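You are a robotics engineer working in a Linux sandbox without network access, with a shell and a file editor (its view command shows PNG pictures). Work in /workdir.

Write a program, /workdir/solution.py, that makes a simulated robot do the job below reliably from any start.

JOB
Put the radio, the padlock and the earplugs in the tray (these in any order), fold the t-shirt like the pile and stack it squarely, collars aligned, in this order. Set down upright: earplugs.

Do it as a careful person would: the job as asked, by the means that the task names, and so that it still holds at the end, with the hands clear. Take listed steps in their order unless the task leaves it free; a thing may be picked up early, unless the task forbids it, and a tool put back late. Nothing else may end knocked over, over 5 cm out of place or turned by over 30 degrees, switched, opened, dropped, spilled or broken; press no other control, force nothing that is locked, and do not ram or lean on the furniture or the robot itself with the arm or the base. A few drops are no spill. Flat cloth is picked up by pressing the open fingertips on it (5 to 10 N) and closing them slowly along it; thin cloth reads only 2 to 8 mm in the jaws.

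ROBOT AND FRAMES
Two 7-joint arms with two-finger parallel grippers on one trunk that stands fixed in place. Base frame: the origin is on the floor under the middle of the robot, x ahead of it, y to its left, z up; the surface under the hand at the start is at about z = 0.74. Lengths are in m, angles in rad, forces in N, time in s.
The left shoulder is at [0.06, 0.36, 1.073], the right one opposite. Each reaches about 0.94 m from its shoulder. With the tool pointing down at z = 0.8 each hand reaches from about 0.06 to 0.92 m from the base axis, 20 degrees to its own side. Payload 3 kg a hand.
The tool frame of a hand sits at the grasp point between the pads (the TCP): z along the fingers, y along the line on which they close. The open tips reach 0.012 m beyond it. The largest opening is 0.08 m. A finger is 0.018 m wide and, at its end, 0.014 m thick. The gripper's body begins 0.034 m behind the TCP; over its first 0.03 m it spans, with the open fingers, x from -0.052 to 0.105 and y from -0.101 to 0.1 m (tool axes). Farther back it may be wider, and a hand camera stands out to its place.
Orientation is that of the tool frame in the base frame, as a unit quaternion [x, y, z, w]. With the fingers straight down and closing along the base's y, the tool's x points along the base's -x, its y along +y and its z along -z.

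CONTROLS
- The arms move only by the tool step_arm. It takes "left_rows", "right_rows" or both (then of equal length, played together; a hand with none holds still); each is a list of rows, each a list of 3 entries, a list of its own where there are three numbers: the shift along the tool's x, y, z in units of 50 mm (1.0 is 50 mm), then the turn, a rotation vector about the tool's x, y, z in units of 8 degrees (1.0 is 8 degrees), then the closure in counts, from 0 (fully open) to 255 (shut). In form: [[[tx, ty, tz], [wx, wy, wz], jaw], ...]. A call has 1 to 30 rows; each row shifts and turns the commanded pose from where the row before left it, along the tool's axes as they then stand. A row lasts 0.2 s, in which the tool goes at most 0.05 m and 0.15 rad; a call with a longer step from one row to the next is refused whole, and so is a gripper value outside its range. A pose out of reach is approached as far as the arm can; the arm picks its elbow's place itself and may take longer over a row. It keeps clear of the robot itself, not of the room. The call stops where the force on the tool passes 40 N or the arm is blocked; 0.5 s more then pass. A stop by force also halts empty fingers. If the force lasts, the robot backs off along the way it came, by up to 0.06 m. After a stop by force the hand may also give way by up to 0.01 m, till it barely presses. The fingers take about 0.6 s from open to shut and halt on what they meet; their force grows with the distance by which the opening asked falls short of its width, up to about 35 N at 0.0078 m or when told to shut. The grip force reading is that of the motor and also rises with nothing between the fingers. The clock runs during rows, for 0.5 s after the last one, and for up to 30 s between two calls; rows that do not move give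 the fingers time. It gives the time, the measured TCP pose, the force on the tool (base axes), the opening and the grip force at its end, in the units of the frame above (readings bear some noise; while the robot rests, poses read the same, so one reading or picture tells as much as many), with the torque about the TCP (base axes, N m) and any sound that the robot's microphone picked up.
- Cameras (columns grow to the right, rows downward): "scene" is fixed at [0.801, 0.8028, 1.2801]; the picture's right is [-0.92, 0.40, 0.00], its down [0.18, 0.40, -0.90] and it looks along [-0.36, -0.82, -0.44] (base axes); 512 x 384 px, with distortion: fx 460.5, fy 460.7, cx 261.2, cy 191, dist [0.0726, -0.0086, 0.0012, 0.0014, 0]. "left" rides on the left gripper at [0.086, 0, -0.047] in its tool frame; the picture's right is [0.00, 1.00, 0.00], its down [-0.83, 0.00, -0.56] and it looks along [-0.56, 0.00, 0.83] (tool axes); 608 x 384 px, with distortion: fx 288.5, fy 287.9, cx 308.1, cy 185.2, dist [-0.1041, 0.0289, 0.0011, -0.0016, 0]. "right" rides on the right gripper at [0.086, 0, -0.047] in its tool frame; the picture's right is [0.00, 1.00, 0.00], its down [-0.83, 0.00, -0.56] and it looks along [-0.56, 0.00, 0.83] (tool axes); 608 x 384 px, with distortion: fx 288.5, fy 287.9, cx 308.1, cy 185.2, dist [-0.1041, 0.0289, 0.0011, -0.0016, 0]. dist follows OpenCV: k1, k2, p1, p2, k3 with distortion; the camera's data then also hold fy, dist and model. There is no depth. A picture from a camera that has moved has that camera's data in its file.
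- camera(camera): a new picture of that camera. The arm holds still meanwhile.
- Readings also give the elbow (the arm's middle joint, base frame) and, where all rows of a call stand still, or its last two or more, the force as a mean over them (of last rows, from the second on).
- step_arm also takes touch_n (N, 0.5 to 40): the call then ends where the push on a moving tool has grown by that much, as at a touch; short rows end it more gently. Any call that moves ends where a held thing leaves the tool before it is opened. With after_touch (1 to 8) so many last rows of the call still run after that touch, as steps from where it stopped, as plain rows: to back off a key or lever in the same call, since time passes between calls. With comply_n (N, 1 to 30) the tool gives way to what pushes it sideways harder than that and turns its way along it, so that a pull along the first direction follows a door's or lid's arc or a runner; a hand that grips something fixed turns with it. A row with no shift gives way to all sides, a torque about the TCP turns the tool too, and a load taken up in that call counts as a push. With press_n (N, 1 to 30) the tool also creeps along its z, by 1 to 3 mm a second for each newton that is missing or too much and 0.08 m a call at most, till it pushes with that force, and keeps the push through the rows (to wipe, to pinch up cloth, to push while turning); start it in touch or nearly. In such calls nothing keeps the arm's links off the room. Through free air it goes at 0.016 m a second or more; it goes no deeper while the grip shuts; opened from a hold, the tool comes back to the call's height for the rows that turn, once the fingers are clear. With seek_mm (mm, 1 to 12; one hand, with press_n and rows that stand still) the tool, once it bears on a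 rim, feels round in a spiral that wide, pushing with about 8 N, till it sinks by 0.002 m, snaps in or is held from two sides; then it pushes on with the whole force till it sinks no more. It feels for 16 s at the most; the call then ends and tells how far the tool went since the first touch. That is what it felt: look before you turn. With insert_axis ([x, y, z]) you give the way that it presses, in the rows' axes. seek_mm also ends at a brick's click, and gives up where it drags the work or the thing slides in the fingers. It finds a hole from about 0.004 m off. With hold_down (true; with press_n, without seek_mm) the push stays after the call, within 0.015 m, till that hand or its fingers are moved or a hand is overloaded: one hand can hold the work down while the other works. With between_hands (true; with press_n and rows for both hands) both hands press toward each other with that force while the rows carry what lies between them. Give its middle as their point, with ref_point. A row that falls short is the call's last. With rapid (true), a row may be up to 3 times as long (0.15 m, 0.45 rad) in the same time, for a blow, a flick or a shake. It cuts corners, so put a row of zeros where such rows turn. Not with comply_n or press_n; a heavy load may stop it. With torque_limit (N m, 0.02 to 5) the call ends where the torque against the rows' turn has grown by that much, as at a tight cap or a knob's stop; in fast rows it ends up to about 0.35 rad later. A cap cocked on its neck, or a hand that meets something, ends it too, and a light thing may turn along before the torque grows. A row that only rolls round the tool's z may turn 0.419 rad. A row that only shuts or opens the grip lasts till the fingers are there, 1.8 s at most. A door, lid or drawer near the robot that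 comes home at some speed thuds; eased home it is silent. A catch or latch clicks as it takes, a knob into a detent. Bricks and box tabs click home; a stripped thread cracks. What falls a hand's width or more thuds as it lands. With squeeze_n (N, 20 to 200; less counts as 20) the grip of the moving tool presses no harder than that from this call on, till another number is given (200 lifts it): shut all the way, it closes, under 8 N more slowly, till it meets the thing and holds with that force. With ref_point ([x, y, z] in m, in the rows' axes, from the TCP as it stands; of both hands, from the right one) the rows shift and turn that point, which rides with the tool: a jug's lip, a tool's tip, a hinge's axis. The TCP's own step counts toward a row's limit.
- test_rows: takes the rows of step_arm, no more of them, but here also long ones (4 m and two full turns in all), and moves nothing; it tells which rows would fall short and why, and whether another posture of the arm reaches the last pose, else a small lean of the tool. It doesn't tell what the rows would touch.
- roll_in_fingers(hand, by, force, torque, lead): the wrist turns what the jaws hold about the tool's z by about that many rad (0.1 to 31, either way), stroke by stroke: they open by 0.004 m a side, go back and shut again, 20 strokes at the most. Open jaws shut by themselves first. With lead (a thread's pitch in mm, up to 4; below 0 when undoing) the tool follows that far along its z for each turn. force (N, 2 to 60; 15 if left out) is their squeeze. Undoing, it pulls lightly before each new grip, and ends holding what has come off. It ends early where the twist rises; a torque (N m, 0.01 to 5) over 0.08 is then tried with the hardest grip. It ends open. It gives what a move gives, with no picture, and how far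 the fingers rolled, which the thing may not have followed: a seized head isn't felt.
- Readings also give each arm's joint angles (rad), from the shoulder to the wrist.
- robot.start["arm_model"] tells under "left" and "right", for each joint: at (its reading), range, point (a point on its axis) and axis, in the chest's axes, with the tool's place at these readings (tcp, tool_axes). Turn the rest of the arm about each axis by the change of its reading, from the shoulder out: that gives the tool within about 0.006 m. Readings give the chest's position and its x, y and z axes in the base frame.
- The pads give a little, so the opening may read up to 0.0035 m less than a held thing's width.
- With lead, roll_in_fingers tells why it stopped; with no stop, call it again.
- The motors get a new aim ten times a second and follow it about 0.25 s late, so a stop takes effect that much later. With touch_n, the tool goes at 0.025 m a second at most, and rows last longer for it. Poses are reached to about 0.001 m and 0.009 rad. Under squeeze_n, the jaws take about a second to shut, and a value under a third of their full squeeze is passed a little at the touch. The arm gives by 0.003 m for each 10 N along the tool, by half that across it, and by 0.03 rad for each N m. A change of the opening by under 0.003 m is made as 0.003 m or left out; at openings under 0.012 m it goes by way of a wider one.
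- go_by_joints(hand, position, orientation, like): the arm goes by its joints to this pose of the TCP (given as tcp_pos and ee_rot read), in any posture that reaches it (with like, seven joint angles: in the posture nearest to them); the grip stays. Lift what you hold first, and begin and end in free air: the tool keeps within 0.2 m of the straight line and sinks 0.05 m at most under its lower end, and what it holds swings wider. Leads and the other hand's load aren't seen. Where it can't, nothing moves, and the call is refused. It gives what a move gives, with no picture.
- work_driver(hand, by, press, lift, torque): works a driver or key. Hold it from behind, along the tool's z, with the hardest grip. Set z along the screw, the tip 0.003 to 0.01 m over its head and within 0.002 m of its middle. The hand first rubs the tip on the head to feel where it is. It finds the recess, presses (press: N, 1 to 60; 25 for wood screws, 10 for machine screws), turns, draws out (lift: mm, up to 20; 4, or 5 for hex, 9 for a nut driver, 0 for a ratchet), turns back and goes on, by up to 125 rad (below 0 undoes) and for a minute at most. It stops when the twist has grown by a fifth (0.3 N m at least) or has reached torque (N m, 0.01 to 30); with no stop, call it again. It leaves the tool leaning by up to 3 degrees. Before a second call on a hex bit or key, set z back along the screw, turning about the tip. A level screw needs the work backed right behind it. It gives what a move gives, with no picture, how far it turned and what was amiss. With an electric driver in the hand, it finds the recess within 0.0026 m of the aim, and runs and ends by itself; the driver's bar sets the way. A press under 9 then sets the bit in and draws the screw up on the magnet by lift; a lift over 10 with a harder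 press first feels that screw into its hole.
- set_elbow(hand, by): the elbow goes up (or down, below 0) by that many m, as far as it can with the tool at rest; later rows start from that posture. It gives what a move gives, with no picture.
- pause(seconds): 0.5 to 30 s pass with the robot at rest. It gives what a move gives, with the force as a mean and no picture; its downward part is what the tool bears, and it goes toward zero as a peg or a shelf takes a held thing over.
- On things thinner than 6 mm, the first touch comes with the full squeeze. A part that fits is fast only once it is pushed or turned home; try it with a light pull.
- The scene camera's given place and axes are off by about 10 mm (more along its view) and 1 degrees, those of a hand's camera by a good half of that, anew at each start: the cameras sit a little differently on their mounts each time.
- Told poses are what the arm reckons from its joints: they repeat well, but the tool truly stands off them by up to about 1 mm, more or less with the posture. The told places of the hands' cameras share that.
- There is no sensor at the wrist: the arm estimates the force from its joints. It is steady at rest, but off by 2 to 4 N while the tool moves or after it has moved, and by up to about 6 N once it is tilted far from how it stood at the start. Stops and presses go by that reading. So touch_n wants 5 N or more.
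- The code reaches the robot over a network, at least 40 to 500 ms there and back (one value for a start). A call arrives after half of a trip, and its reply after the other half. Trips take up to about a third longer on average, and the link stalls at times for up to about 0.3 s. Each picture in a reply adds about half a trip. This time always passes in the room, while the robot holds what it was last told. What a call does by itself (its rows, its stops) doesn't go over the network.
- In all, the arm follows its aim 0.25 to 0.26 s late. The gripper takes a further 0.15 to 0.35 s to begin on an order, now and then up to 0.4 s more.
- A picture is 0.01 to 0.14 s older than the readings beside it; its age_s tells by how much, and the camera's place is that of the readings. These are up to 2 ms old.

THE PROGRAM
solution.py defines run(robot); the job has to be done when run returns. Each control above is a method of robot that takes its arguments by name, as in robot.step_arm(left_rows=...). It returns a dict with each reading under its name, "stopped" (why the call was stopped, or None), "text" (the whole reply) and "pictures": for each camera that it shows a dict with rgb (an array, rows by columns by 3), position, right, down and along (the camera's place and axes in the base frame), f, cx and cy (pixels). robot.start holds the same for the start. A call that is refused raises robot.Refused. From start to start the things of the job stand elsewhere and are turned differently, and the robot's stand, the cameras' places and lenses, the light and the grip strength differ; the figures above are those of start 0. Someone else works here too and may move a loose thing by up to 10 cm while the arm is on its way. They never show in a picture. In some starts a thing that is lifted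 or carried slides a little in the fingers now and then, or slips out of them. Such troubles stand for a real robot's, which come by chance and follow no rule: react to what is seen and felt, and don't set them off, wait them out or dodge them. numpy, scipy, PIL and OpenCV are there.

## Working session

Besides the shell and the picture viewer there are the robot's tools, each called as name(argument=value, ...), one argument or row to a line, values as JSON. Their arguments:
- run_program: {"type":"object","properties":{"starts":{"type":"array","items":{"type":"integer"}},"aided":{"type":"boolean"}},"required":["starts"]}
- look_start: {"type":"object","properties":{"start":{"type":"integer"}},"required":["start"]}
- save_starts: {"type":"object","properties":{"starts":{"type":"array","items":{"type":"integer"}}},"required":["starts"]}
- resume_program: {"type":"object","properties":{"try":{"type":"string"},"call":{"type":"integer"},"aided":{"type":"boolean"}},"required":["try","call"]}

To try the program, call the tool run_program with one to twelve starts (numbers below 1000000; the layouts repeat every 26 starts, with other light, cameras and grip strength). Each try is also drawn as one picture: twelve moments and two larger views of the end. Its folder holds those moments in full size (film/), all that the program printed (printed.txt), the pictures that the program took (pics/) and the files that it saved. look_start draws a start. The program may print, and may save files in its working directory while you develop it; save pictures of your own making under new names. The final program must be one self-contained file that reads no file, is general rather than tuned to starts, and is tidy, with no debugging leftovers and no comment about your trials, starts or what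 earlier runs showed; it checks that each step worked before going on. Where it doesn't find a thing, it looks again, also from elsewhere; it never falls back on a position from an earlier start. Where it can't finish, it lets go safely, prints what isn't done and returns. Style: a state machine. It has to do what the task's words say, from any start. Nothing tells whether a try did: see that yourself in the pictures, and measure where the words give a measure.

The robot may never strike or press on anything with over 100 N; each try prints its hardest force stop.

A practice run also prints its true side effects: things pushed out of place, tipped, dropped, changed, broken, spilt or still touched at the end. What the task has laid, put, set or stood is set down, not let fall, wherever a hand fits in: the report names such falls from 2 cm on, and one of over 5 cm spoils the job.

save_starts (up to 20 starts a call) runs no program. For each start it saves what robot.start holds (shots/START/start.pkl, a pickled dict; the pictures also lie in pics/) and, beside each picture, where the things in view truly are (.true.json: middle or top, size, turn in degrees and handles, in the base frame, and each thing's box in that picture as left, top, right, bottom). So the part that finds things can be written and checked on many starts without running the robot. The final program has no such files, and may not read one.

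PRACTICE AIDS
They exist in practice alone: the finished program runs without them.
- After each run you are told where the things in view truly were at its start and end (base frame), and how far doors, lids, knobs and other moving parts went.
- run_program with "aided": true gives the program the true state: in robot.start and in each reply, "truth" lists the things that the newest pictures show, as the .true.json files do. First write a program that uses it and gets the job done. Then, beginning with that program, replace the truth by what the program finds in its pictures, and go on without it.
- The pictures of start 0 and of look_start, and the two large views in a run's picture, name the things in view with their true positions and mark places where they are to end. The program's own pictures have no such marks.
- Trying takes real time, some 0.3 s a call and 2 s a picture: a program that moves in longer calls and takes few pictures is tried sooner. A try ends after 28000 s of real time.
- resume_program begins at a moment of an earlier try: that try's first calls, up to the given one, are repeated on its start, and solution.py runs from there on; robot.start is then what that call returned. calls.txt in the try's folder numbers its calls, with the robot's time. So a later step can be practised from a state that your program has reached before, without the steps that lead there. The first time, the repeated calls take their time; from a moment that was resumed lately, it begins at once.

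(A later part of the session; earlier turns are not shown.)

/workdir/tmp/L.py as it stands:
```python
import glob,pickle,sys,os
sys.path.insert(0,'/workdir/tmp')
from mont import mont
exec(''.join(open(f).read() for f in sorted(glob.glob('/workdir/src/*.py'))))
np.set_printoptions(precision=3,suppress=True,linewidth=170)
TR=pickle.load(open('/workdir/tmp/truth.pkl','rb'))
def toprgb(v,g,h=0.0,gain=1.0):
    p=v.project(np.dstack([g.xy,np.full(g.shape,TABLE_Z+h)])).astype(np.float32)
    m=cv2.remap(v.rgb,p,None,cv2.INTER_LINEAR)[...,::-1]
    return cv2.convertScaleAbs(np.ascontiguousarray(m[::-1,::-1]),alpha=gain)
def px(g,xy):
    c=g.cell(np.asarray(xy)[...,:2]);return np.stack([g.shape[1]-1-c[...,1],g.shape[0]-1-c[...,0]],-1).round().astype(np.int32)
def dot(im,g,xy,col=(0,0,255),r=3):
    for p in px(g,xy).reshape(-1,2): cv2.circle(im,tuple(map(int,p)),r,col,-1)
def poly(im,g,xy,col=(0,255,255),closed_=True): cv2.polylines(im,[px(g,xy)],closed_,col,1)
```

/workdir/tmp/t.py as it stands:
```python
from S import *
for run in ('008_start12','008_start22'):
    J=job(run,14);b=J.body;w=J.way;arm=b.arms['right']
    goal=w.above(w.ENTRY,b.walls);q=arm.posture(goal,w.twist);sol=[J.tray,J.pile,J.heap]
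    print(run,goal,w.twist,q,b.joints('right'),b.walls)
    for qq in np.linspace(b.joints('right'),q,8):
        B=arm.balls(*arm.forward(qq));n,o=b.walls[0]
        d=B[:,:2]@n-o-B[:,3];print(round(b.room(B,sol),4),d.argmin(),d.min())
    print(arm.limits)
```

```bash
cd /workdir && cat src/a_head.py src/j_job.py src/z_run.py
```

```text
"""Put the radio, padlock and earplugs in the tray, then fold the t-shirt and stack it on the pile."""
import itertools
import math
import time
from collections import Counter

import cv2
import numpy as np
from scipy import ndimage
from scipy.optimize import least_squares, minimize
from scipy.spatial.transform import Rotation

HANDS = ("left", "right")
OTHER = {"left": "right", "right": "left"}
SIDE = {"left": 1.0, "right": -1.0}
TABLE_Z = 0.74
UP = np.array([0.0, 0.0, 1.0])
FINGERS_DOWN = np.diag([-1.0, 1.0, -1.0])
QUARTER = math.pi / 2


class Trouble(Exception):
    """A step could not be carried out."""


# ---------------------------------------------------------------- geometry

def turn(vector):
    """Rotation matrix of a rotation vector."""
    x, y, z = vector
    angle = math.sqrt(x * x + y * y + z * z)
    if angle < 1e-15:
        return np.eye(3)
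    k = np.array([[0.0, -z, y], [z, 0.0, -x], [-y, x, 0.0]]) / angle
    return np.eye(3) + math.sin(angle) * k + (1 - math.cos(angle)) * (k @ k)


def turn_vector(matrix):
    return Rotation.from_matrix(matrix).as_rotvec()


def wrap(angle, period=2 * math.pi):
    return (angle + period / 2) % period - period / 2


def heading(angle):
    return np.array([math.cos(angle), math.sin(angle)])


def angle_of(v):
    return math.atan2(v[1], v[0])


def unit(v):
    return np.asarray(v, float) / max(np.linalg.norm(v), 1e-9)


def left_of(v):
    return np.array([-v[1], v[0]])


def at(xy, height):
    """The point over xy at a height above the table."""
    return np.array([xy[0], xy[1], TABLE_Z + height])


def pose(xy, height, yaw=0.0, pitch=0.0, roll=0.0):
    """Fingers down, the camera looking along yaw; pitch swings the fingers the way it looks, roll to its left."""
    return np.array([xy[0], xy[1], TABLE_Z + height, yaw, pitch, roll])


def aimed(xy, height, yaw, pitch):
    """The pose from which the hand's camera has a place on the table in the middle of its picture."""
    ahead = -0.086 * math.cos(pitch) - 0.047 * math.sin(pitch)
    ahead += (height + 0.047 * math.cos(pitch) - 0.086 * math.sin(pitch)) * math.tan(pitch + 0.54)
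    return pose(xy - ahead * heading(yaw), height, yaw, pitch)


def raised(p, height):
    """The same pose at another height above the table."""
    return np.r_[p[:2], TABLE_Z + height, p[3:]]


def tool_axes(p):
    return turn((0, 0, p[3])) @ turn((p[5], -p[4], 0)) @ FINGERS_DOWN


def rectangle(centre, angle, half):
    along = heading(angle)
    return np.array([centre + i * half[0] * along + j * half[1] * left_of(along)
                     for i, j in ((1, 1), (-1, 1), (-1, -1), (1, -1))])


def disk(radius):
    r = max(1, int(round(radius)))
    return cv2.getStructuringElement(cv2.MORPH_ELLIPSE, (2 * r + 1, 2 * r + 1))


def opened(mask, radius):
    return cv2.morphologyEx(mask.astype(np.uint8), cv2.MORPH_OPEN, disk(radius)) > 0


def closed(mask, radius):
    return cv2.morphologyEx(mask.astype(np.uint8), cv2.MORPH_CLOSE, disk(radius)) > 0


def grown(mask, radius):
    return cv2.distanceTransform((~mask).astype(np.uint8), cv2.DIST_L2, 5) <= radius + 0.01


def shrunk(mask, radius):
    return ~grown(~mask, radius)


def filled(mask):
    outlines, _ = cv2.findContours(mask.astype(np.uint8), cv2.RETR_EXTERNAL, cv2.CHAIN_APPROX_SIMPLE)
    return cv2.drawContours(np.zeros(mask.shape, np.uint8), outlines, -1, 1, cv2.FILLED) > 0


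def hull(mask):
    outline = cv2.convexHull(cv2.findNonZero(mask.astype(np.uint8)))
    return cv2.fillConvexPoly(np.zeros(mask.shape, np.uint8), outline, 1) > 0


def blobs(mask, least=1):
    """The connected parts of a mask with at least so many pixels, largest first."""
    count, labels, stats, _ = cv2.connectedComponentsWithStats(mask.astype(np.uint8))
    order = sorted(range(1, count), key=lambda i: -stats[i, cv2.CC_STAT_AREA])
    return [labels == i for i in order if stats[i, cv2.CC_STAT_AREA] >= least]



# ---------------------------------------------------------------- the state machine

class Job:
    """Each state does one step, checks it and returns the state that comes next."""

    LIMITS = {"survey": 3, "choose_item": 40, "pick_item": 36, "place_item": 30, "aim_item": 10, "check_item": 36,
              "read_shirt": 120, "tow_tip": 6, "take_tip": 10, "hoist": 14, "take_second": 14, "take_pair": 12, "open_out": 20,
              "shake_out": 14, "fold_side": 30, "shift_shirt": 24, "line_up": 36, "slide_packet": 14, "pull_pile": 8,
              "push_pile": 8, "stack": 6, "check_stack": 8, "return_pile": 16}
    OPENING = ("hoist", "take_second", "take_pair", "open_out", "shake_out")

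    def __init__(self, robot):
        self.body = Body(robot)
        self.shoulders = {h: arm.shoulder for h, arm in self.body.arms.items()}
        self.cloth = ClothMoves(self.body)
        self.table = self.tray = self.pile = self.heap = self.way = None
        self.shirt = self.tow = self.tail = self.sheet = self.packet = None
        self.home = self.stopover = self.under = self.goal = None
        self.folds, self.shakes, self.margin = 0, 0, 0.02
        self.items, self.stowed, self.given_up = {}, set(), set()
        self.visits, self.troubles = Counter(), Counter()
        self.laid_out = self.halved = self.stacked = self.ending = False

    def run(self, state="survey"):
        while state != "finish":
            state = self.step(state)
        self.finish()

    def step(self, state):
        self.visits[state] += 1
        if self.visits[state] > self.LIMITS.get(state, 4):
            return self.give_up()
        try:
            return getattr(self, state)()
        except (Trouble, self.body.robot.Refused) as trouble:
            return self.recover(state, trouble)

    def recover(self, state, trouble):
        print(f"{state}: {trouble}")
        if state in self.OPENING and any(self.cloth.holds(h) and self.body.pose(h)[2] > TABLE_Z + 0.1 for h in HANDS):
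            return "hoist"
        if state in ("fold_half", "stack"):
            self.cloth.put_back()
        self.let_go()
        if state in ("survey", "check_stack", "return_pile"):
            return state
        if state == "tuck_in":
            return "check_stack"
        if state == "read_shirt":
            self.troubles["t-shirt"] += 1
            return state if self.troubles["t-shirt"] < 5 else self.give_up()
        if state.endswith("_item") and self.way:
            self.troubles[self.way.kind.name] += 1
            if self.troubles[self.way.kind.name] > 6:
                self.given_up.add(self.way.kind.name)
            return "choose_item" if state == "check_item" else "check_item"
        return "read_shirt"

    def give_up(self):
        """End the job, after pushing the pile back if that has been moved."""
        ended, self.ending = self.ending, True
        if self.visits["hoist"] > self.LIMITS["hoist"]:
            self.cloth.put_back()
        self.let_go()
        return "return_pile" if self.home and not ended else "finish"

    def let_go(self):
        """Set down whatever the hands hold, open them and lift them clear."""
        for hand in HANDS:
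            if self.body.jaws[hand] == 255 and self.body.gap(hand) > 0.001:
                self.body.move({hand: [raised(self.body.pose(hand), 0.013)]}, touch_n=6, lean=False)
                self.body.grip({hand: self.body.gap(hand) + 0.02}, rows=3)
        for hand in HANDS:
            here = self.body.pose(hand)
            if here[2] < TABLE_Z + 0.14:
                self.body.move({hand: [raised(here, 0.15)]}, speed=0.12)

    def finish(self):
        self.let_go()
        missing = [f"the {kind.name} not in the tray" for kind in ITEMS if kind.name not in self.stowed]
        missing += [] if self.stacked else ["the t-shirt not folded and stacked"]
        if self.home and np.linalg.norm(self.home.centre - self.pile.centre) > 0.04:
            missing.append("the pile not back in its place")
        print("Not done: " + ", ".join(missing) if missing else "Done.")

    # ------------------------------------------------------------ looking

    def go(self, hand, goals, twist=0.0):
        """Bring the empty hand through free air to the first of these poses it can get to; tell whether it did."""
        body, solids = self.body, [s for s in (self.tray, self.pile, self.heap) if s is not None]
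        here = body.pose(hand)
        for goal in goals:
            joints = body.posture(hand, goal, twist, solids)
            if joints is None:
                continue
            if here[2] < TABLE_Z + 0.16:
                body.travel({hand: [raised(here, 0.17)]})
            if np.linalg.norm(goal - here) < 0.15 and np.abs(joints - body.joints(hand)).max() < 0.3:
                body.travel({hand: [goal]})
                return True
            for inward in (0.0, 0.1, 0.1):
                here = body.pose(hand)
                if inward and body.walls:
                    normal = min(body.walls, key=lambda w: here[:2] @ w[0] - w[1])[0]
                    body.travel({hand: [here + np.r_[inward * normal, 0, 0, 0, 0]]})
                if body.swing_room(hand, joints, solids) > 0.008:
                    if body.swing(hand, goal, joints):
                        return True
                    break
        return False

    def park(self, hand, far=False):
        """Draw the hand back to its own side, and farther out if need be."""
        here, home = self.body.pose(hand), self.shoulders[hand][:2]
        spots = [home + (ahead, SIDE[hand] * out) for ahead, out in ((0.3, 0.27), (0.36, 0.04), (0.36, -0.04), (0.3, -0.14))]
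        spots = spots if far else spots[1:]
        if np.linalg.norm(here[:2] - spots[0]) > 0.1 or here[2] < TABLE_Z + 0.19:
            self.go(hand, [pose(spot, 0.34, np.clip(here[3], -1.5, 1.5)) for spot in spots])

    def overlook(self, xy, height=0.3, hands=None):
        """A picture from above a place, by a hand that can get there; None if neither can."""
        for hand in hands or sorted(HANDS, key=lambda h: np.linalg.norm(self.shoulders[h][:2] - xy)):
            bearing = angle_of(xy - self.shoulders[hand][:2])
            yaws = [self.body.pose(hand)[3]] + [bearing - SIDE[hand] * k * 0.8 for k in range(4)]
            goals = [aimed(xy, height, yaw, pitch) for pitch in (-0.35, -0.15, 0.05, 0.25) for yaw in yaws]
            goals = [g for g in goals if self.body.arms[hand].fits(g[:3], g, self.body.walls)]
            if goals:
                self.make_way(hand, xy)
                if self.go(hand, goals):
                    return self.body.look(hand)
        return None

    def make_way(self, hand, *places):
        """Park the other hand if it is near where this one is going."""
        line = np.concatenate([np.linspace(self.body.pose(hand)[:2], xy, 10) for xy in places])
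        if np.linalg.norm(line - self.body.pose(OTHER[hand])[:2], axis=1).min() < 0.4:
            self.park(OTHER[hand], far=(SIDE[OTHER[hand]] * line[:, 1]).max() > 0.2)

    def survey(self):
        """Find the table and its walls, calibrate the hand cameras, and find all things of the job."""
        body, start = self.body, self.body.robot.start
        first = self.visits["survey"] == 1
        views = [body.view(start["pictures"][h], h) for h in HANDS] if first else [body.look(h) for h in HANDS]
        ahead = 0.42 + 0.06 * (self.visits["survey"] - 1)
        vantages = (("left", (ahead, 0.16), 0.58, 0.0, -0.25), ("right", (ahead, -0.25), 0.58, 0.0, -0.25),
                    ("left", (ahead + 0.16, 0.25), 0.4, -1.3, -0.15), ("left", (ahead + 0.08, 0.3), 0.42, 1.2, -0.15),
                    ("left", (ahead, 0.44), 0.42, 0.0, -0.1), ("right", (ahead + 0.12, -0.2), 0.4, 1.3, -0.15),
                    ("right", (ahead + 0.08, -0.2), 0.42, -0.7, -0.15))
        for number, (hand, xy, height, yaw, pitch) in enumerate(vantages):
            if self.go(hand, [pose(np.add(xy, shift), height, yaw, pitch) for shift in ((0, 0), (-0.06, 0.1))]):
                views.append(body.look(hand))
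            if number < 2:
                body.walls = Table(views, self.shoulders.values()).walls
        for view in views:
            view.mount(np.zeros(6))
        body.mounts = calibrate(views, Grid((0.2, -0.8), (1.2, 0.9), 0.003))
        for view in views:
            view.mount(body.mounts[view.hand])
        self.table = Table(views, self.shoulders.values())
        body.walls = self.table.walls
        self.tray, self.pile = find_tray(views), find_pile(views)
        if self.tray is None or self.pile is None:
            views += filter(None, [self.overlook(self.table.place(0.28, across), 0.4) for across in (-0.35, 0.25, 0.45)])
            self.tray, self.pile = find_tray(views), find_pile(views)
        if self.tray is None or self.pile is None:
            raise Trouble("the tray or the pile is not in view")
        self.heap = find_heap(views, self.table, self.pile)
        self.items = {kind.name: kind.find(views, self.table) for kind in ITEMS}
        return "choose_item"

    # ------------------------------------------------------------ things into the tray

    def solids(self, but=None):
        others = [k.whole(self.items[k.name]) for k in ITEMS if k is not but and self.items[k.name] is not None]
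        return [s for s in (self.tray, self.pile, self.heap) if s is not None] + others

    def contents(self, but):
        return [k.whole(self.items[k.name]) for k in ITEMS if k is not but and k.name in self.stowed]

    def search(self, kind):
        """Look for a thing from above where it was last seen, then along the whole table."""
        last = self.items[kind.name]
        middle = self.table.across(self.tray.centre)
        places = [] if last is None else [last.centre]
        for xy in places + [self.table.place(0.22, middle + across) for across in (0.05, 0.35, 0.65)]:
            view = self.overlook(xy, 0.36)
            box = view and kind.find([view], self.table)
            if box is not None:
                return kind.find([view], self.table, box.centre) or box
        return None

    def aim(self, way, state):
        """Choose the transfer's place in the tray."""
        slots = tray_slots(self.body, way, self.tray, self.contents(way.kind), self.table)
        return workable(self.body, way, state, slots, TRAY_FLOOR, self.solids(way.kind))

    def transfers(self, kind):
        """Transfers into the tray, then those to a spot where the other hand can take over."""
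        box, solids = self.items[kind.name], self.solids(kind)
        hands = sorted(HANDS, key=lambda h: np.linalg.norm(self.shoulders[h][:2] - self.tray.centre))
        for hand in hands:
            if np.linalg.norm(self.shoulders[hand][:2] - self.tray.centre) < 0.9:
                yield from (way for way, state in grasps(self.body, hand, kind, box, solids) if self.aim(way, state))
        for way, state in grasps(self.body, hands[1], kind, box, solids):
            if workable(self.body, way, state, handover_spots(way, self.table, solids, self.shoulders), 0.0, solids):
                yield way

    def plan(self, kind):
        """The handiest transfer; after repeated trouble with a thing, a different one."""
        skipped = 3 * max(0, self.troubles[kind.name] - 1)
        return next(itertools.islice(self.transfers(kind), skipped, None), None) or next(self.transfers(kind), None)

    def choose_item(self):
        todo = [kind for kind in ITEMS if kind.name not in self.stowed | self.given_up]
        for kind in todo:
            if self.items[kind.name] is None:
                self.items[kind.name] = self.search(kind)
            self.way = self.items[kind.name] and self.plan(kind)
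            if self.way:
                return "pick_item"
        self.given_up.update(kind.name for kind in todo)
        if self.farthest(self.lane(0.25)[0], 0.2, 0.155, 0.05, 0.5) < 0.15:
            print("The hands cannot work together on this table.")
            return "finish"
        return "read_shirt"

    def pick_item(self):
        body, way = self.body, self.way
        hand, kind = way.hand, way.kind
        self.make_way(hand, way.grasp[:2], way.goal.centre)
        if not self.go(hand, [way.above(way.ENTRY, body.walls)], way.twist):
            raise Trouble(f"no free way to the {kind.name}")
        body.travel({hand: [way.above(way.HOVER, body.walls)]}, opening=way.opening, lean=False)
        box = self.items[kind.name] = kind.find([body.look(hand)], self.table, way.box.centre)
        if box is None:
            self.items[kind.name] = way.box
            return "check_item"
        box.angle = way.box.angle + (wrap(box.angle - way.box.angle) if kind.tail else 0.0)
        if np.linalg.norm(box.centre - way.box.centre) > 0.012 or abs(box.angle - way.box.angle) > 0.15:
            return "choose_item"
        way.grasp[:4], way.box = way.holding(box)[:4], box
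        body.travel({hand: way.descent()}, speed=0.15, lean=False)
        body.move({hand: [way.grasp]}, speed=0.05, touch_n=8, lean=False)
        if body.pose(hand)[2] > way.grasp[2] + 0.006:
            raise Trouble(f"the fingers met something beside the {kind.name}")
        body.grip({hand: 0.0})
        if not self.holds(way):
            raise Trouble(f"the {kind.name} is not in the grip")
        return "place_item"

    def holds(self, way):
        return abs(self.body.gap(way.hand) - 2 * way.kind.half[1]) < 0.008

    def look_past(self, way):
        """A picture by the hand that holds the thing, with the thing itself left out."""
        view, here = self.body.look(way.hand), self.body.pose(way.hand)
        corners = rectangle(way.goal.centre, way.goal.angle, way.kind.half + 0.006)
        view.hide([at(c, here[2] - way.grasp[2] + h) for c in corners for h in (-0.004, way.kind.height + 0.004)])
        return view

    def place_item(self):
        body, way = self.body, self.way
        hand, kind = way.hand, way.kind
        for goal in way.carry(self.solids(kind)):
            if not (body.move({hand: [goal]}, speed=0.17, lean=False) and self.holds(way)):
                raise Trouble(f"the {kind.name} did not arrive")
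        way.grasp, way.box = way.holding(way.goal), way.goal
        if way.floor and not tray_stands(self.look_past(way), self.tray):
            return "aim_item"
        landing = way.landing()
        body.move({hand: [landing - (0, 0, 0.006, 0, 0, 0)]}, speed=0.05, touch_n=6, lean=False)
        if not self.holds(way):
            raise Trouble(f"the {kind.name} left the grip")
        if body.pose(hand)[2] > landing[2] + 0.008:
            return "aim_item"
        body.grip({hand: 2 * kind.half[1] + 0.012}, rows=3)
        self.items[kind.name] = way.goal
        body.travel({hand: [raised(landing, way.HOVER)]}, speed=0.15, lean=False)
        return "check_item"

    def aim_item(self):
        """With the thing in the hand, look at the tray from higher up and choose the place in it anew."""
        body, way = self.body, self.way
        body.move({way.hand: [raised(way.grasp, 0.22)]}, speed=0.15, lean=False)
        self.tray = find_tray([self.look_past(way)], self.tray) or self.tray
        if not self.aim(way, (body.pose(way.hand), body.joints(way.hand))):
            raise Trouble(f"no place in the tray for the {way.kind.name}")
        return "place_item"

    def check_item(self):
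        """See where the thing last handled is now."""
        kind, hand = self.way.kind, self.way.hand
        view = self.body.look(hand)
        box = kind.find([view], self.table, self.body.pose(hand)[:2], floor=TRAY_FLOOR) or self.search(kind)
        if box is None or self.items[kind.name] is not self.way.goal or self.way.goal.distance(box.centre) > -0.005:
            self.items[kind.name] = box
        if box is None:
            self.given_up.add(kind.name)
        elif self.tray.distance(self.items[kind.name].corners).max() < 0.0:
            self.stowed.add(kind.name)
        return "choose_item"


def run(robot):
    Job(robot).run()
```

```bash
cd /workdir && cat src/c_arm.py; grep -n "def legs" -A45 src_051/k_shirt.py; grep -n "def return_pile" -A40 src_051/k_shirt.py
```

```text
# ---------------------------------------------------------------- arms

class Arm:
    """One arm's kinematics, to foresee whether it reaches a pose and where its links will pass."""

    SPAN = 0.692
    HAND_BALLS = np.array([(x, y, -0.05, 0.017) for x in (-0.017, 0.017) for y in (-0.086, 0.086)]
                          + [(0, y, -0.08, 0.032) for y in (-0.07, 0.07)]
                          + [(0.088, 0, -0.055, 0.022), (-0.032, 0, -0.058, 0.024), (0.05, 0, -0.125, 0.04),
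                             (0, 0, -0.14, 0.055), (0, 0, -0.207, 0.062), (0, 0, -0.255, 0.05)])

    def __init__(self, model, chest, chest_axes):
        chest, chest_axes = np.array(chest), np.array(chest_axes)
        self.zero, self.limits = np.array(model["at"]), np.array(model["range"])
        self.points = chest + np.array(model["point"]) @ chest_axes
        self.axes = np.array([unit(a) for a in np.array(model["axis"]) @ chest_axes])
        self.tcp = chest + np.array(model["tcp"]) @ chest_axes
        self.tool = (np.array(model["tool_axes"]) @ chest_axes).T
        self.shoulder = self.points[1]
        self.cross = np.array([np.cross(np.eye(3), a) for a in self.axes])

    def forward(self, joints):
        """The TCP, the tool's axes, and a point on and the direction of each joint's axis."""
        angles = (joints - self.zero)[:, None, None]
        turns = np.eye(3) + np.sin(angles) * self.cross + (1 - np.cos(angles)) * (self.cross @ self.cross)
        rotation, shift = np.eye(3), np.zeros(3)
        points, axes = np.empty((7, 3)), np.empty((7, 3))
        for i in range(7):
            points[i], axes[i] = rotation @ self.points[i] + shift, rotation @ self.axes[i]
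            rotation = rotation @ turns[i]
            shift = points[i] - rotation @ self.points[i]
        return rotation @ self.tcp + shift, rotation @ self.tool, points, axes

    def advance(self, joints, goal, free=np.ones(7), rounds=5):
        """The joints after the least motion of the free ones to a pose, and the arm's balls there; or None."""
        axes_wanted = tool_axes(goal)
        for _ in range(rounds):
            tcp, tool, points, axes = self.forward(joints)
            spin = axes_wanted @ tool.T
            error = np.r_[goal[:3] - tcp, 0.5 * (spin - spin.T)[[2, 0, 1], [1, 2, 0]]]
            if np.abs(error).max() < 0.002:
                inside = (joints > self.limits[:, 0] - 0.005) & (joints < self.limits[:, 1] + 0.005)
                return (joints, self.balls(tcp, tool, points, axes)) if inside.all() else None
            jacobian = np.r_[np.cross(axes, tcp - points).T, axes.T] * free
            step = jacobian.T @ np.linalg.solve(jacobian @ jacobian.T + 1e-4 * np.eye(6), error)
            joints = joints + step * min(1.0, 0.5 / np.abs(step).max())
        return None

    def posture(self, goal, twist=0.0):
        """Joints for a pose with the elbow up, twisted to the left by so much; or None."""
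        bearing = angle_of(goal[:2] - self.shoulder[:2])
        seed = np.array([bearing + twist, 0.3, -twist, 1.9, 0.0, 0.9, goal[3] - bearing])
        seed[[0, 2, 6]] *= np.sign(self.axes[[0, 2, 6], 2])
        reached = self.advance(seed, goal, np.array([1, 1, 0, 1, 1, 1, 1]), 20)
        return reached and reached[0]

    def balls(self, tcp, tool, points, axes):
        """Balls (x, y, z, radius) that wrap the hand, the forearm and the elbow."""
        elbow, wrist = points[3], points[5]
        links = [(*elbow - 0.04 * axes[3], 0.07), (*elbow + 0.04 * axes[3], 0.07), (*(2 * elbow + wrist) / 3, 0.075),
                 (*wrist, 0.065), (*wrist - 0.075 * axes[5], 0.056), (*(elbow + 2 * wrist) / 3 - 0.07 * axes[5], 0.05)]
        return np.r_[np.c_[tcp + self.HAND_BALLS[:, :3] @ tool.T, self.HAND_BALLS[:, 3]], links]

    def wrist(self, places, p):
        """Where the wrist's centre and its bulge would be with the TCP at these places, turned like pose p."""
        along = tool_axes(p)[:, 2]
        flange = places - 0.207 * along
        back = self.shoulder - flange
        back -= (back @ along)[..., None] * along
        back /= np.linalg.norm(back, axis=-1, keepdims=True)
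        return flange + 0.088 * back, flange + 0.088 * back + 0.075 * back @ np.cross(np.eye(3), along)

    def span(self, p):
        """How far the wrist's centre is from the shoulder in a pose."""
        return np.linalg.norm(self.wrist(p[:3], p)[0] - self.shoulder)

    def fits(self, places, p, walls):
        """A quick guess at whether the arm has reach and room with its TCP at these places."""
        centre, bulge = self.wrist(places, p)
        roomy = [bulge[..., :2] @ normal - offset > 0.065 for normal, offset in walls]
        return np.all(roomy + [np.linalg.norm(centre - self.shoulder, axis=-1) < self.SPAN], 0)

    def leaned(self, p):
        """The pose with the fingers swung outward by as little as brings it within reach."""
        if self.span(p) <= self.SPAN:
            return p
        outward = np.r_[0, 0, 0, 0, heading(angle_of(p[:2] - self.shoulder[:2]) - p[3])]
        low, high = 0.0, 1.25
        for _ in range(9):
            middle = (low + high) / 2
            low, high = (low, middle) if self.span(p + middle * outward) <= self.SPAN else (middle, high)
        return p + high * outward

    def lean(self, p):
        """By how much the fingers have to swing outward to reach a pose."""
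        return np.linalg.norm(self.leaned(p) - p)

    def yaws(self, xy, yaw, period=2 * math.pi):
        """All yaws equal to this one up to the period that the last joint can take over xy."""
        bearing = angle_of(np.asarray(xy) - self.shoulder[:2])
        low, high = np.sort(self.limits[6] * self.axes[6, 2] / abs(self.axes[6, 2])) + bearing
        first = low + 0.1 + (yaw - low - 0.1) % period
        return list(np.arange(first, high - 0.1, period))


class Body:
    """Both arms: their readings, their moves and their cameras."""

    def __init__(self, robot):
        self.robot, self.reply = robot, robot.start
        start = robot.start
        self.arms = {h: Arm(start["arm_model"][h], start["chest position"], start["chest axes"]) for h in HANDS}
        self.jaws = {h: self.counts(self.gap(h)) for h in HANDS}
        self.mounts = {h: np.zeros(6) for h in HANDS}
        self.greens = dict.fromkeys(HANDS)
        self.walls = []

    @staticmethod
    def counts(opening):
        return int(np.clip(round(255 * (1 - opening / 0.08)), 0, 255))

    def gap(self, hand):
        return self.reply[hand + "_finger_gap"]

    def joints(self, hand):
        return np.array(self.reply[hand + "_joint angles"], float)

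    def axes(self, hand):
        return Rotation.from_quat(self.reply[hand + "_ee_rot"]).as_matrix()

    def pose(self, hand):
        axes = self.axes(hand)
        lean = unit(axes[:2, 2]) * math.acos(np.clip(-axes[2, 2], -1, 1))
        yaw = angle_of((turn((lean[1], -lean[0], 0)).T @ axes @ FINGERS_DOWN)[:, 0])
        arm = self.arms[hand]
        rough = (angle_of(self.reply[hand + "_tcp_pos"][:2] - arm.shoulder[:2])
                 + self.joints(hand)[6] * np.sign(arm.axes[6, 2]))
        yaw = rough + wrap(yaw - rough)
        return np.r_[self.reply[hand + "_tcp_pos"], yaw, lean @ heading(yaw), lean @ left_of(heading(yaw))]

    def balls(self, hand):
        """Balls round the arm as it stands, with one for the fingers."""
        arm = self.arms[hand]
        return np.r_[arm.balls(*arm.forward(self.joints(hand))), [(*self.pose(hand)[:3], 0.02 + self.gap(hand) / 2)]]

    def view(self, picture, hand):
        view = View(picture, hand, self.gap(hand), self.greens[hand])
        view.mount(self.mounts[hand])
        for ball in self.balls(OTHER[hand]):
            view.hide_ball(ball[:3], ball[3] + 0.015)
        self.greens[hand] = view.green
        return view

    def look(self, hand):
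        return self.view(self.robot.camera(camera=hand)["pictures"][hand], hand)

    def sample(self, paths, shift, spin, lean=True, starts=None):
        """Cut the hands' paths, which have equally many waypoints, into common steps no longer than given."""
        hands = list(paths)
        corners = np.array([[(starts or {}).get(h, self.pose(h)), *paths[h]] for h in hands]).swapaxes(0, 1)

        def cost(a, b):
            gap = b - a
            return max(np.linalg.norm(gap[:, :3], axis=1).max() / shift, np.linalg.norm(gap[:, 3:], axis=1).max() / spin)

        def fitted(poses):
            return np.array([self.arms[h].leaned(p) for h, p in zip(hands, poses)]) if lean else poses

        steps, last = [], corners[0]
        for goal in corners[1:]:
            first, goal = last, fitted(goal)
            count = max(1, math.ceil(cost(first, goal) - 1e-6))
            for share in np.arange(1, count + 1) / count:
                here = fitted(first + (goal - first) * share)
                parts = max(1, math.ceil(cost(last, here) - 1e-6))
                steps += [last + (here - last) * i / parts for i in range(1, parts + 1)]
                last = here
        return {h: [s[i] for s in steps] for i, h in enumerate(hands)}

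    def foresee(self, hand, path, start=None, lean=True, solids=()):
        """The least room left to walls and solids along a path, and the pose and joints at its end."""
        first, joints = start or (self.pose(hand), self.joints(hand))
        steps = self.sample({hand: path}, 0.05, 0.25, lean, {hand: first})[hand]
        rooms = []
        for step in [first] + steps:
            reached = self.arms[hand].advance(joints, step)
            if reached is None:
                return -1.0, None
            joints, balls = reached
            rooms.append(self.room(balls, solids))
        return self.least(rooms), (steps[-1], joints)

    @staticmethod
    def least(rooms):
        """The least of these rooms, but for a first stretch on which the arm only gets out of a tight place."""
        first = next((i for i in range(1, len(rooms)) if rooms[i] < rooms[i - 1] - 0.001), len(rooms) - 1)
        return min(rooms[first:])

    def room(self, balls, solids):
        """The least room between balls and the table, the walls with what may hang on them, and solids."""
        bottoms = balls[:, 2] - balls[:, 3] - TABLE_Z
        trim = np.where(balls[:, 2] + balls[:, 3] > TABLE_Z + 0.11, 0.018, -0.008)
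        return min([bottoms.min() + 0.003]
                   + [(balls[:, :2] @ normal - offset - balls[:, 3] - trim).min() for normal, offset in self.walls]
                   + [np.maximum(s.distance(balls[:, :2]) - balls[:, 3], bottoms - s.height + 0.007).min() for s in solids])

    def posture(self, hand, goal, twist, solids):
        """Joints for a pose in which the arm is clear of walls and solids; or None."""
        arm = self.arms[hand]
        joints = arm.posture(goal, twist)
        return None if joints is None or self.room(arm.balls(*arm.forward(joints)), solids) < 0.01 else joints

    def play(self, steps, jaws, **options):
        """Send the steps as rows; tell whether the hands got to the last one."""
        count = len(next(iter(steps.values())))
        for first in range(0, count, 30):
            rows = {}
            for hand, poses in steps.items():
                place, axes = self.pose(hand)[:3], self.axes(hand)
                rows[hand + "_rows"] = []
                for p, jaw in zip(poses[first:first + 30], jaws[hand][first:]):
                    shift, spin = axes.T @ (p[:3] - place), turn_vector(axes.T @ tool_axes(p))
                    rows[hand + "_rows"].append([(shift / 0.05).tolist(), (spin / math.radians(8)).tolist(), int(jaw)])
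                    place, axes, self.jaws[hand] = p[:3], tool_axes(p), int(jaw)
            self.reply = self.robot.step_arm(**rows, **options)
            ends = {h: poses[:first + 30][-1] for h, poses in steps.items()}
            if self.reply["stopped"] or any(np.linalg.norm(self.pose(h)[:3] - p[:3]) > 0.007
                                            or abs(self.pose(h)[3] - p[3]) > 0.06 for h, p in ends.items()):
                return False
        return True

    def move(self, paths, speed=0.22, spin=0.68, opening=None, lean=True, **options):
        """Move the hands along their waypoints together; tell whether they arrived."""
        steps = self.sample(paths, 0.2 * speed, 0.2 * spin, lean)
        if speed > 0.22 or spin > 0.68:
            options["rapid"] = True
        jaws = {h: [self.jaws[h] if opening is None else self.counts(opening)] * len(steps[h]) for h in steps}
        return self.play(steps, jaws, **options)

    def travel(self, paths, **options):
        """A move through free air, which has to arrive."""
        if not self.move(paths, **options):
            raise Trouble(f"the arm did not get there ({self.reply['stopped'] or 'out of reach'})")

    def swing_room(self, hand, joints, solids=()):
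        """The least room on the way to these joints when all of them turn evenly."""
        arm, first = self.arms[hand], self.joints(hand)
        way = np.linspace(first, joints, 3 + int(np.abs(joints - first).max() / 0.25))
        return self.least([self.room(arm.balls(*arm.forward(q)), solids) for q in way])

    def swing(self, hand, goal, joints):
        """Go to a pose by the joints, in the posture given; tell whether the robot had a way there."""
        try:
            self.reply = self.robot.go_by_joints(hand=hand, position=goal[:3].tolist(), like=joints.tolist(),
                                                 orientation=Rotation.from_matrix(tool_axes(goal)).as_quat().tolist())
        except self.robot.Refused:
            return False
        if self.reply["stopped"] or np.linalg.norm(self.pose(hand)[:3] - goal[:3]) > 0.01:
            raise Trouble(f"the arm did not get there ({self.reply['stopped']})")
        return True

    def grip(self, openings, rows=1, **options):
        self.jaws.update({h: self.counts(width) for h, width in openings.items()})
        still = {h + "_rows": [[[0, 0, 0], [0, 0, 0], self.jaws[h]]] * rows for h in openings}
        self.reply = self.robot.step_arm(**still, **options)
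446:    def legs(self, stack, goal, slack):
447-        """The pushes on the stack's near side and on its right that lead to a goal, as ways and lengths."""
448-        shift = goal.centre - stack.centre
449-        forward = self.table.yaw + wrap(stack.angle - self.table.yaw, QUARTER)
450-        slants = np.array([heading(forward + SLANT), heading(forward + QUARTER - SLANT)])
451-        lengths = np.linalg.solve(slants.T, shift)
452-        if lengths.min() > slack:
453-            return list(zip(slants, lengths))
454-        facing = max((forward, forward + QUARTER), key=lambda angle: shift @ heading(angle))
455-        way = heading(facing + np.clip(wrap(angle_of(shift) - facing), -SLANT, SLANT))
456-        return [(way, shift @ way)] if shift @ way > slack else []
457-
458-    def returnable(self, stack):
459-        """Whether a few pushes would bring a stack from there to where the pile stands now."""
460-        for _ in range(4):
461-            legs = self.legs(stack, self.pile, 0.025)
462-            push = next(self.cloth.nudges(stack, legs, (0.6,)), None)
463-            if push is None:
464-                return not legs
465-            stack = stack.shifted(push[3] * push[4])
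466-        return False
467-
468-    def return_pile(self):
469-        """Push the pile, with or without the t-shirt on it, back along the way it came to where it stood."""
470-        legs = self.stopover and self.legs(self.pile, self.stopover, 0.025)
471-        if not legs:
472-            self.stopover, legs = None, self.legs(self.pile, self.home, 0.014)
473-        if not legs:
474-            return "finish" if self.ending else "read_shirt"
475-        for hand, start, twist, way, length in self.cloth.nudges(self.pile, legs):
476-            self.park(OTHER[hand], far=hand == "right")
477-            if self.go(hand, [raised(start, 0.17)], twist):
478-                self.pile = self.pile.shifted(self.cloth.shove(hand, start, way, length))
479-                self.park("right")
480-                self.see_pile(self.pile.height)
481-                return "return_pile"
482-        if self.stopover:
483-            self.stopover = None
484-            return "return_pile"
485-        print("return_pile: no hand gets behind the pile")
486-        return "finish"
468:    def return_pile(self):
469-        """Push the pile, with or without the t-shirt on it, back along the way it came to where it stood."""
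470-        legs = self.stopover and self.legs(self.pile, self.stopover, 0.025)
471-        if not legs:
472-            self.stopover, legs = None, self.legs(self.pile, self.home, 0.014)
473-        if not legs:
474-            return "finish" if self.ending else "read_shirt"
475-        for hand, start, twist, way, length in self.cloth.nudges(self.pile, legs):
476-            self.park(OTHER[hand], far=hand == "right")
477-            if self.go(hand, [raised(start, 0.17)], twist):
478-                self.pile = self.pile.shifted(self.cloth.shove(hand, start, way, length))
479-                self.park("right")
480-                self.see_pile(self.pile.height)
481-                return "return_pile"
482-        if self.stopover:
483-            self.stopover = None
484-            return "return_pile"
485-        print("return_pile: no hand gets behind the pile")
486-        return "finish"
```

```bash
cd /workdir && cat dev/dbg.py dev/t.py; ls runs | tail -8; cat tmp/S.py; cat tmp/p1.py
```

```text
# ======================================================= development only
import pickle, os, traceback
LOG = open("log.txt", "w")
T0 = time.time()
SHOTS = []
np.set_printoptions(precision=3, suppress=True, linewidth=200)
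def log(*a):
    print(*a, file=LOG, flush=True)
class Spy:
    def __init__(s, r, n=0):
        s.r = r; s.start = r.start; s.Refused = r.Refused; s.n = n; s.truth = {}; s.state = ""
    def __getattr__(s, name):
        f = getattr(s.r, name)
        def call(**k):
            s.n += 1
            res = f(**k)
            for t in res.get("truth") or []: s.truth[t["name"] + (" low" if t["name"].startswith("folded") and t["centre"][2] < 0.76 else "")] = t
            if name != "camera":
                rows = [v for kk, v in k.items() if kk.endswith("_rows")]
                opts = {kk: v for kk, v in k.items() if not kk.endswith("_rows") and kk not in ("position", "like", "orientation")}
                log(f"  #{s.n} [{res['clock']:.1f}|{time.time()-T0:.0f}] {name[:4]} n={len(rows[0]) if rows else ''} {opts or ''}", *[
                    f"{h[0]}:{np.round(res[h+'_tcp_pos'],3)} g{res[h+'_finger_gap']*1000:.1f} F{np.round(res[h+'_contact_force'],0)}" for h in HANDS if h + "_rows" in k or not rows],
                    (res["stopped"] or "")[:70])
            return res
        return call
_view = Body.view
def view_(s, picture, hand):
    v = _view(s, picture, hand)
    ok, png = cv2.imencode(".png", v.rgb)
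    pic = {k: x for k, x in picture.items() if k != "rgb"}
    SHOTS.append(dict(state=s.robot.state, n=s.robot.n, hand=hand, pic=pic, png=png, gap=s.gap(hand), clear=np.packbits(v.clear), mount=s.mounts[hand], truth=dict(s.robot.truth)))
    with open("shots.pkl", "ab") as f: pickle.dump(SHOTS[-1], f)
    log(f"  #{s.robot.n} look {hand} shot {len(SHOTS)-1}")
    return v
Body.view = view_
def plain(o):
    if isinstance(o, Counter): return o
    if isinstance(o, dict): return {k: plain(v) for k, v in o.items() if k not in ("robot", "pictures")}
    if isinstance(o, (list, tuple)): return type(o)(plain(v) for v in o)
    if type(o).__name__ == "Kind": return {"__kind__": o.name}
    if type(o).__name__ == "View": return None
    if hasattr(o, "__dict__") and type(o).__name__ in globals(): return {"__class__": type(o).__name__, **plain(o.__dict__)}
    return o
def unplain(o):
    if isinstance(o, Counter): return o
    if isinstance(o, dict):
        if "__kind__" in o: return [k for k in ITEMS if k.name == o["__kind__"]][0]
        d = {k: unplain(v) for k, v in o.items() if k != "__class__"}
        if "__class__" in o:
            if o["__class__"] not in globals(): return None
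            x = object.__new__(globals()[o["__class__"]]); x.__dict__.update(d); return x
        return d
    if isinstance(o, (list, tuple)): return type(o)(unplain(v) for v in o)
    return o
_step = Job.step
def step_(s, state):
    spy = s.body.robot
    spy.state = state
    log(f"STATE {state} after #{spy.n} cpu {time.process_time():.1f}")
    import zlib
    with open(f"state_{spy.n}.pkl", "wb") as f: f.write(zlib.compress(pickle.dumps((state, plain(s))), 1))
    if state in STOP_AT: return "finish"
    return _step(s, state)
Job.step = step_
_rec = Job.recover
def rec_(s, state, trouble):
    log("TROUBLE", state, trouble, "line", traceback.extract_tb(trouble.__traceback__)[1].lineno)
    return _rec(s, state, trouble)
Job.recover = rec_
STOP_AT = ()
RESUME = None
BENCH = {}
def run(robot):
    global RESUME
    if BENCH and robot.start["clock"] > 0:
        RESUME = BENCH[min(BENCH, key=lambda c: abs(c - robot.start["clock"]))]
    if RESUME and "arm_model" not in robot.start or RESUME and robot.start["clock"] > 0:
        import zlib
        path, n, first = RESUME[:3]
        state, data = pickle.loads(zlib.decompress(open(f"/workdir/runs/{path}/state_{n}.pkl", "rb").read()))
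        job = unplain(data); job.cloth = ClothMoves(job.body); job.body.robot = Spy(robot, RESUME[3] if len(RESUME) > 3 else n)
        if len(RESUME) > 3:
            job.body.reply = robot.start; job.body.jaws = {h: 255 if job.body.gap(h) < 0.01 else job.body.counts(job.body.gap(h)) for h in HANDS}
        job.run(first or state)
    else:
        Job(Spy(robot)).run()

def T(s, tag=""):
    t = s.body.robot.truth.get("blue t-shirt")
    if t and s.table and "own_corners" in t:
        K = np.array(t["own_corners"] + [t["neck"]])
        log("   SHIRT", tag, np.c_[K[:, :2], K[:, 2] - TABLE_Z].round(3).tolist(), "open", t["lies_open"], "top", t["top_z"], "c", t["centre"][:2], "PILE", [(x["centre"][:2], x["yaw"]) for k, x in sorted(s.body.robot.truth.items()) if k.startswith("folded")])
_step2 = Job.step
def step2_(s, state):
    nxt = _step2(s, state)
    B = lambda b: (b.centre.round(3), (2 * b.half).round(3), round(b.angle, 3)) if isinstance(b, Solid) else b
    if state in ("read_shirt", "line_up", "check_stack", "return_pile"):
        try:
            T(s, "-> " + nxt)
            log("   area", s.shirt and round(s.shirt.area, 4), "sheet", B(s.sheet), "packet", B(s.packet), "pile", B(s.pile), "goal", B(getattr(s, "goal", None)), s.stacked)
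        except Exception as e: log("dbg", repr(e))
    if time.time() - T0 > CAP and nxt not in ("stack", "check_stack", "return_pile") or time.time() - T0 > CAP + 450: return "finish"
    return nxt
Job.step = step2_
CAP = 2400
Job.margin = 0.02; Job.stopover = Job.home = Job.goal = Job.tail = None; Job.shakes = 0; Job.laid_out = Job.ending = Job.halved = False
SLIPS = {}; CARRIES = Counter()
_carry = ClothMoves.carry
def carry_(s, paths, **o):
    spy = s.body.robot
    CARRIES[spy.state] += 1
    for (x, y), (state, nth, hand) in SLIPS.items():
        if np.linalg.norm(np.array(HOME0[0]) - (x, y)) < 0.03 and (spy.state, CARRIES[spy.state]) == (state, nth):
            log("FORCED SLIP", hand)
            s.body.jaws[hand] = 150
            s.body.move(paths, **o)
            s.body.grip({hand: 0.0})
            raise Trouble("the cloth left the fingers")
    return _carry(s, paths, **o)
ClothMoves.carry = carry_
HOME0 = []
_survey = Job.survey
def survey_(s):
    r = _survey(s); HOME0[:] = [s.pile.centre]; return r
Job.survey = survey_
051_start33
052_start33
053_start52
053_start53
053_start54
053_start55
053_start60
053_start61
from L import *
import zlib
def shots(run):
    out=[]
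    with open(f'/workdir/runs/{run}/shots.pkl','rb') as f:
        while True:
            try: out.append(pickle.load(f))
            except EOFError: break
    return out
def rgb(s): return cv2.imdecode(s['png'],cv2.IMREAD_COLOR)
def view(s):
    v=View(dict(s['pic'],rgb=rgb(s)),s['hand'],s['gap'])
    v.mount(s['mount']); v.clear=np.unpackbits(s['clear'])[:v.clear.size].reshape(v.clear.shape)>0
    return v
def unplain(o):
    if isinstance(o, Counter): return o
    if isinstance(o, dict):
        if "__kind__" in o: return [k for k in ITEMS if k.name == o["__kind__"]][0]
        d = {k: unplain(v) for k, v in o.items() if k != "__class__"}
        if "__class__" in o:
            if o["__class__"] not in globals(): return None
            x = object.__new__(globals()[o["__class__"]]); x.__dict__.update(d); return x
        return d
    if isinstance(o, (list, tuple)): return type(o)(unplain(v) for v in o)
    return o
def job(run,n=None):
    fs=sorted(glob.glob(f'/workdir/runs/{run}/state_*.pkl'),key=lambda f:int(f.split('_')[-1][:-4]))
    f=fs[-1] if n is None else [x for x in fs if int(x.split('_')[-1][:-4])<=n][-1]
    return unplain(pickle.loads(zlib.decompress(open(f,'rb').read()))[1])
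if __name__=='__main__':
    # S.py out cols scale run:idx,idx ...
    ims=[];labs=[]
    for a in sys.argv[4:]:
        r,i=a.split(':');S=shots(r)
        if i[0].isalpha(): i=','.join(str(k) for k,x in enumerate(S) if x['state'] in i.split(',') or x['state']+'/'+x['hand'][0] in i.split(',')) or '9999'
        idx=range(*[int(x) if x else len(S) for x in i.split('..')]) if '..' in i else map(int,i.split(','))
        for k in idx:
            if k<len(S): ims.append(rgb(S[k])[...,::-1].copy());labs.append(f"{r[4:]} {k} #{S[k]['n']} {S[k]['state']} {S[k]['hand'][0]}")
    mont(ims,sys.argv[1],int(sys.argv[2]),float(sys.argv[3]),labs)
def marked(x,scale=1.0,gain=1.6):
    im=cv2.convertScaleAbs(rgb(x)[...,::-1].copy(),alpha=gain);im=cv2.resize(im,None,fx=scale,fy=scale,interpolation=cv2.INTER_CUBIC)
    if x['hand']!='scene':
        t=x['truth']['blue t-shirt'];v=view(x)
        for p,n in zip(v.project(np.array(t['own_corners']+[t['neck']]))*scale,('H1','H2','B','A','N')):
            cv2.circle(im,tuple(map(int,p)),3,(0,0,255),-1);cv2.putText(im,n,(int(p[0])+4,int(p[1])),0,0.5,(0,255,255),1)
    return im
from S import *
P={0:(0.78,0.33,18),1:(0.65,0.30,-8),2:(0.69,0.45,-16),3:(0.62,0.42,12),4:(0.75,0.44,26),5:(0.69,0.53,16),6:(0.78,0.41,25),7:(0.66,0.43,15),8:(0.75,0.40,0),9:(0.68,0.22,-2),10:(0.62,0.47,-13),11:(0.76,0.39,7),12:(0.60,0.47,2),13:(0.58,0.47,7),15:(0.77,0.47,6),17:(0.54,0.47,2),18:(0.82,0.32,-22),19:(0.85,0.52,14),20:(0.64,0.31,-4),24:(0.70,0.41,-10),25:(0.54,0.31,13)}
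edges={0:.44,4:.44,8:.44,15:.44,18:.49,19:.49,3:.34,16:.34,22:.34,25:.29,12:.24,17:.24}
np.set_printoptions(precision=3,suppress=True)
j=job('043_start33',176); j.cloth=ClothMoves(j.body)
class FV:
    def top(s,g):
        o=type('x',(),{})(); o.seen=np.zeros(g.shape,bool); o.table=o.seen; return o
for s,(x,y,a) in P.items():
    if len(sys.argv)>1 and str(s) not in sys.argv[1:]: continue
    t=TR[s]; t={k['name']:k for k in t} if isinstance(t,list) else t
    j.table.edge=edges.get(s,.39); j.tray=Solid(t['tray']['centre'][:2],0,(0.107,0.1),0.04)
    j.home=j.pile=Solid((x-0.008,y-0.004),math.radians(a),(0.111,0.1),0.042); t=time.time()
    j.margin=0.02
    for pulls in range(7):
        b=j.berth(FV())
        if b: break
        if j.table.deep(j.pile.centre)<0.22: j.margin-=0.012; print('margin',j.margin); continue
        j.pile=j.pile.shifted(-0.065*unit(j.pile.centre-(0.06,0.36)))
    if not b: print(s,'none'); continue
    st=j.station(b,j.margin) or j.station(b,j.margin-0.02); sh=b.centre-j.pile.centre; back=np.array((x,y))-b.centre
    print(s,'pulls',pulls,'berth',b.centre,'len',round(np.linalg.norm(sh),2),'dir',round(math.degrees(angle_of(sh))%360),end=' | ')
    print(f'{time.time()-t:.1f}s',end=' ')
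    for frm,to in ((b,j.pile),(j.pile,j.home)):
        sh=to.centre-frm.centre
        if np.linalg.norm(sh)<0.02: continue
        big=Solid(frm.centre,frm.angle,(0.121,0.11),0.062)
        p=j.cloth.pusher(big,unit(sh),0.016); q=j.body.posture('left',raised(p,0.17),0,())
        e=p+np.r_[sh+0.016*unit(sh),0,0,0,0]
        print(p[[0,1,3]], None if q is None else round(j.body.foresee('left',[p,e],(raised(p,0.17),q),False)[0],3), None if q is None else q[3].round(2),end='; ')
    print()
```

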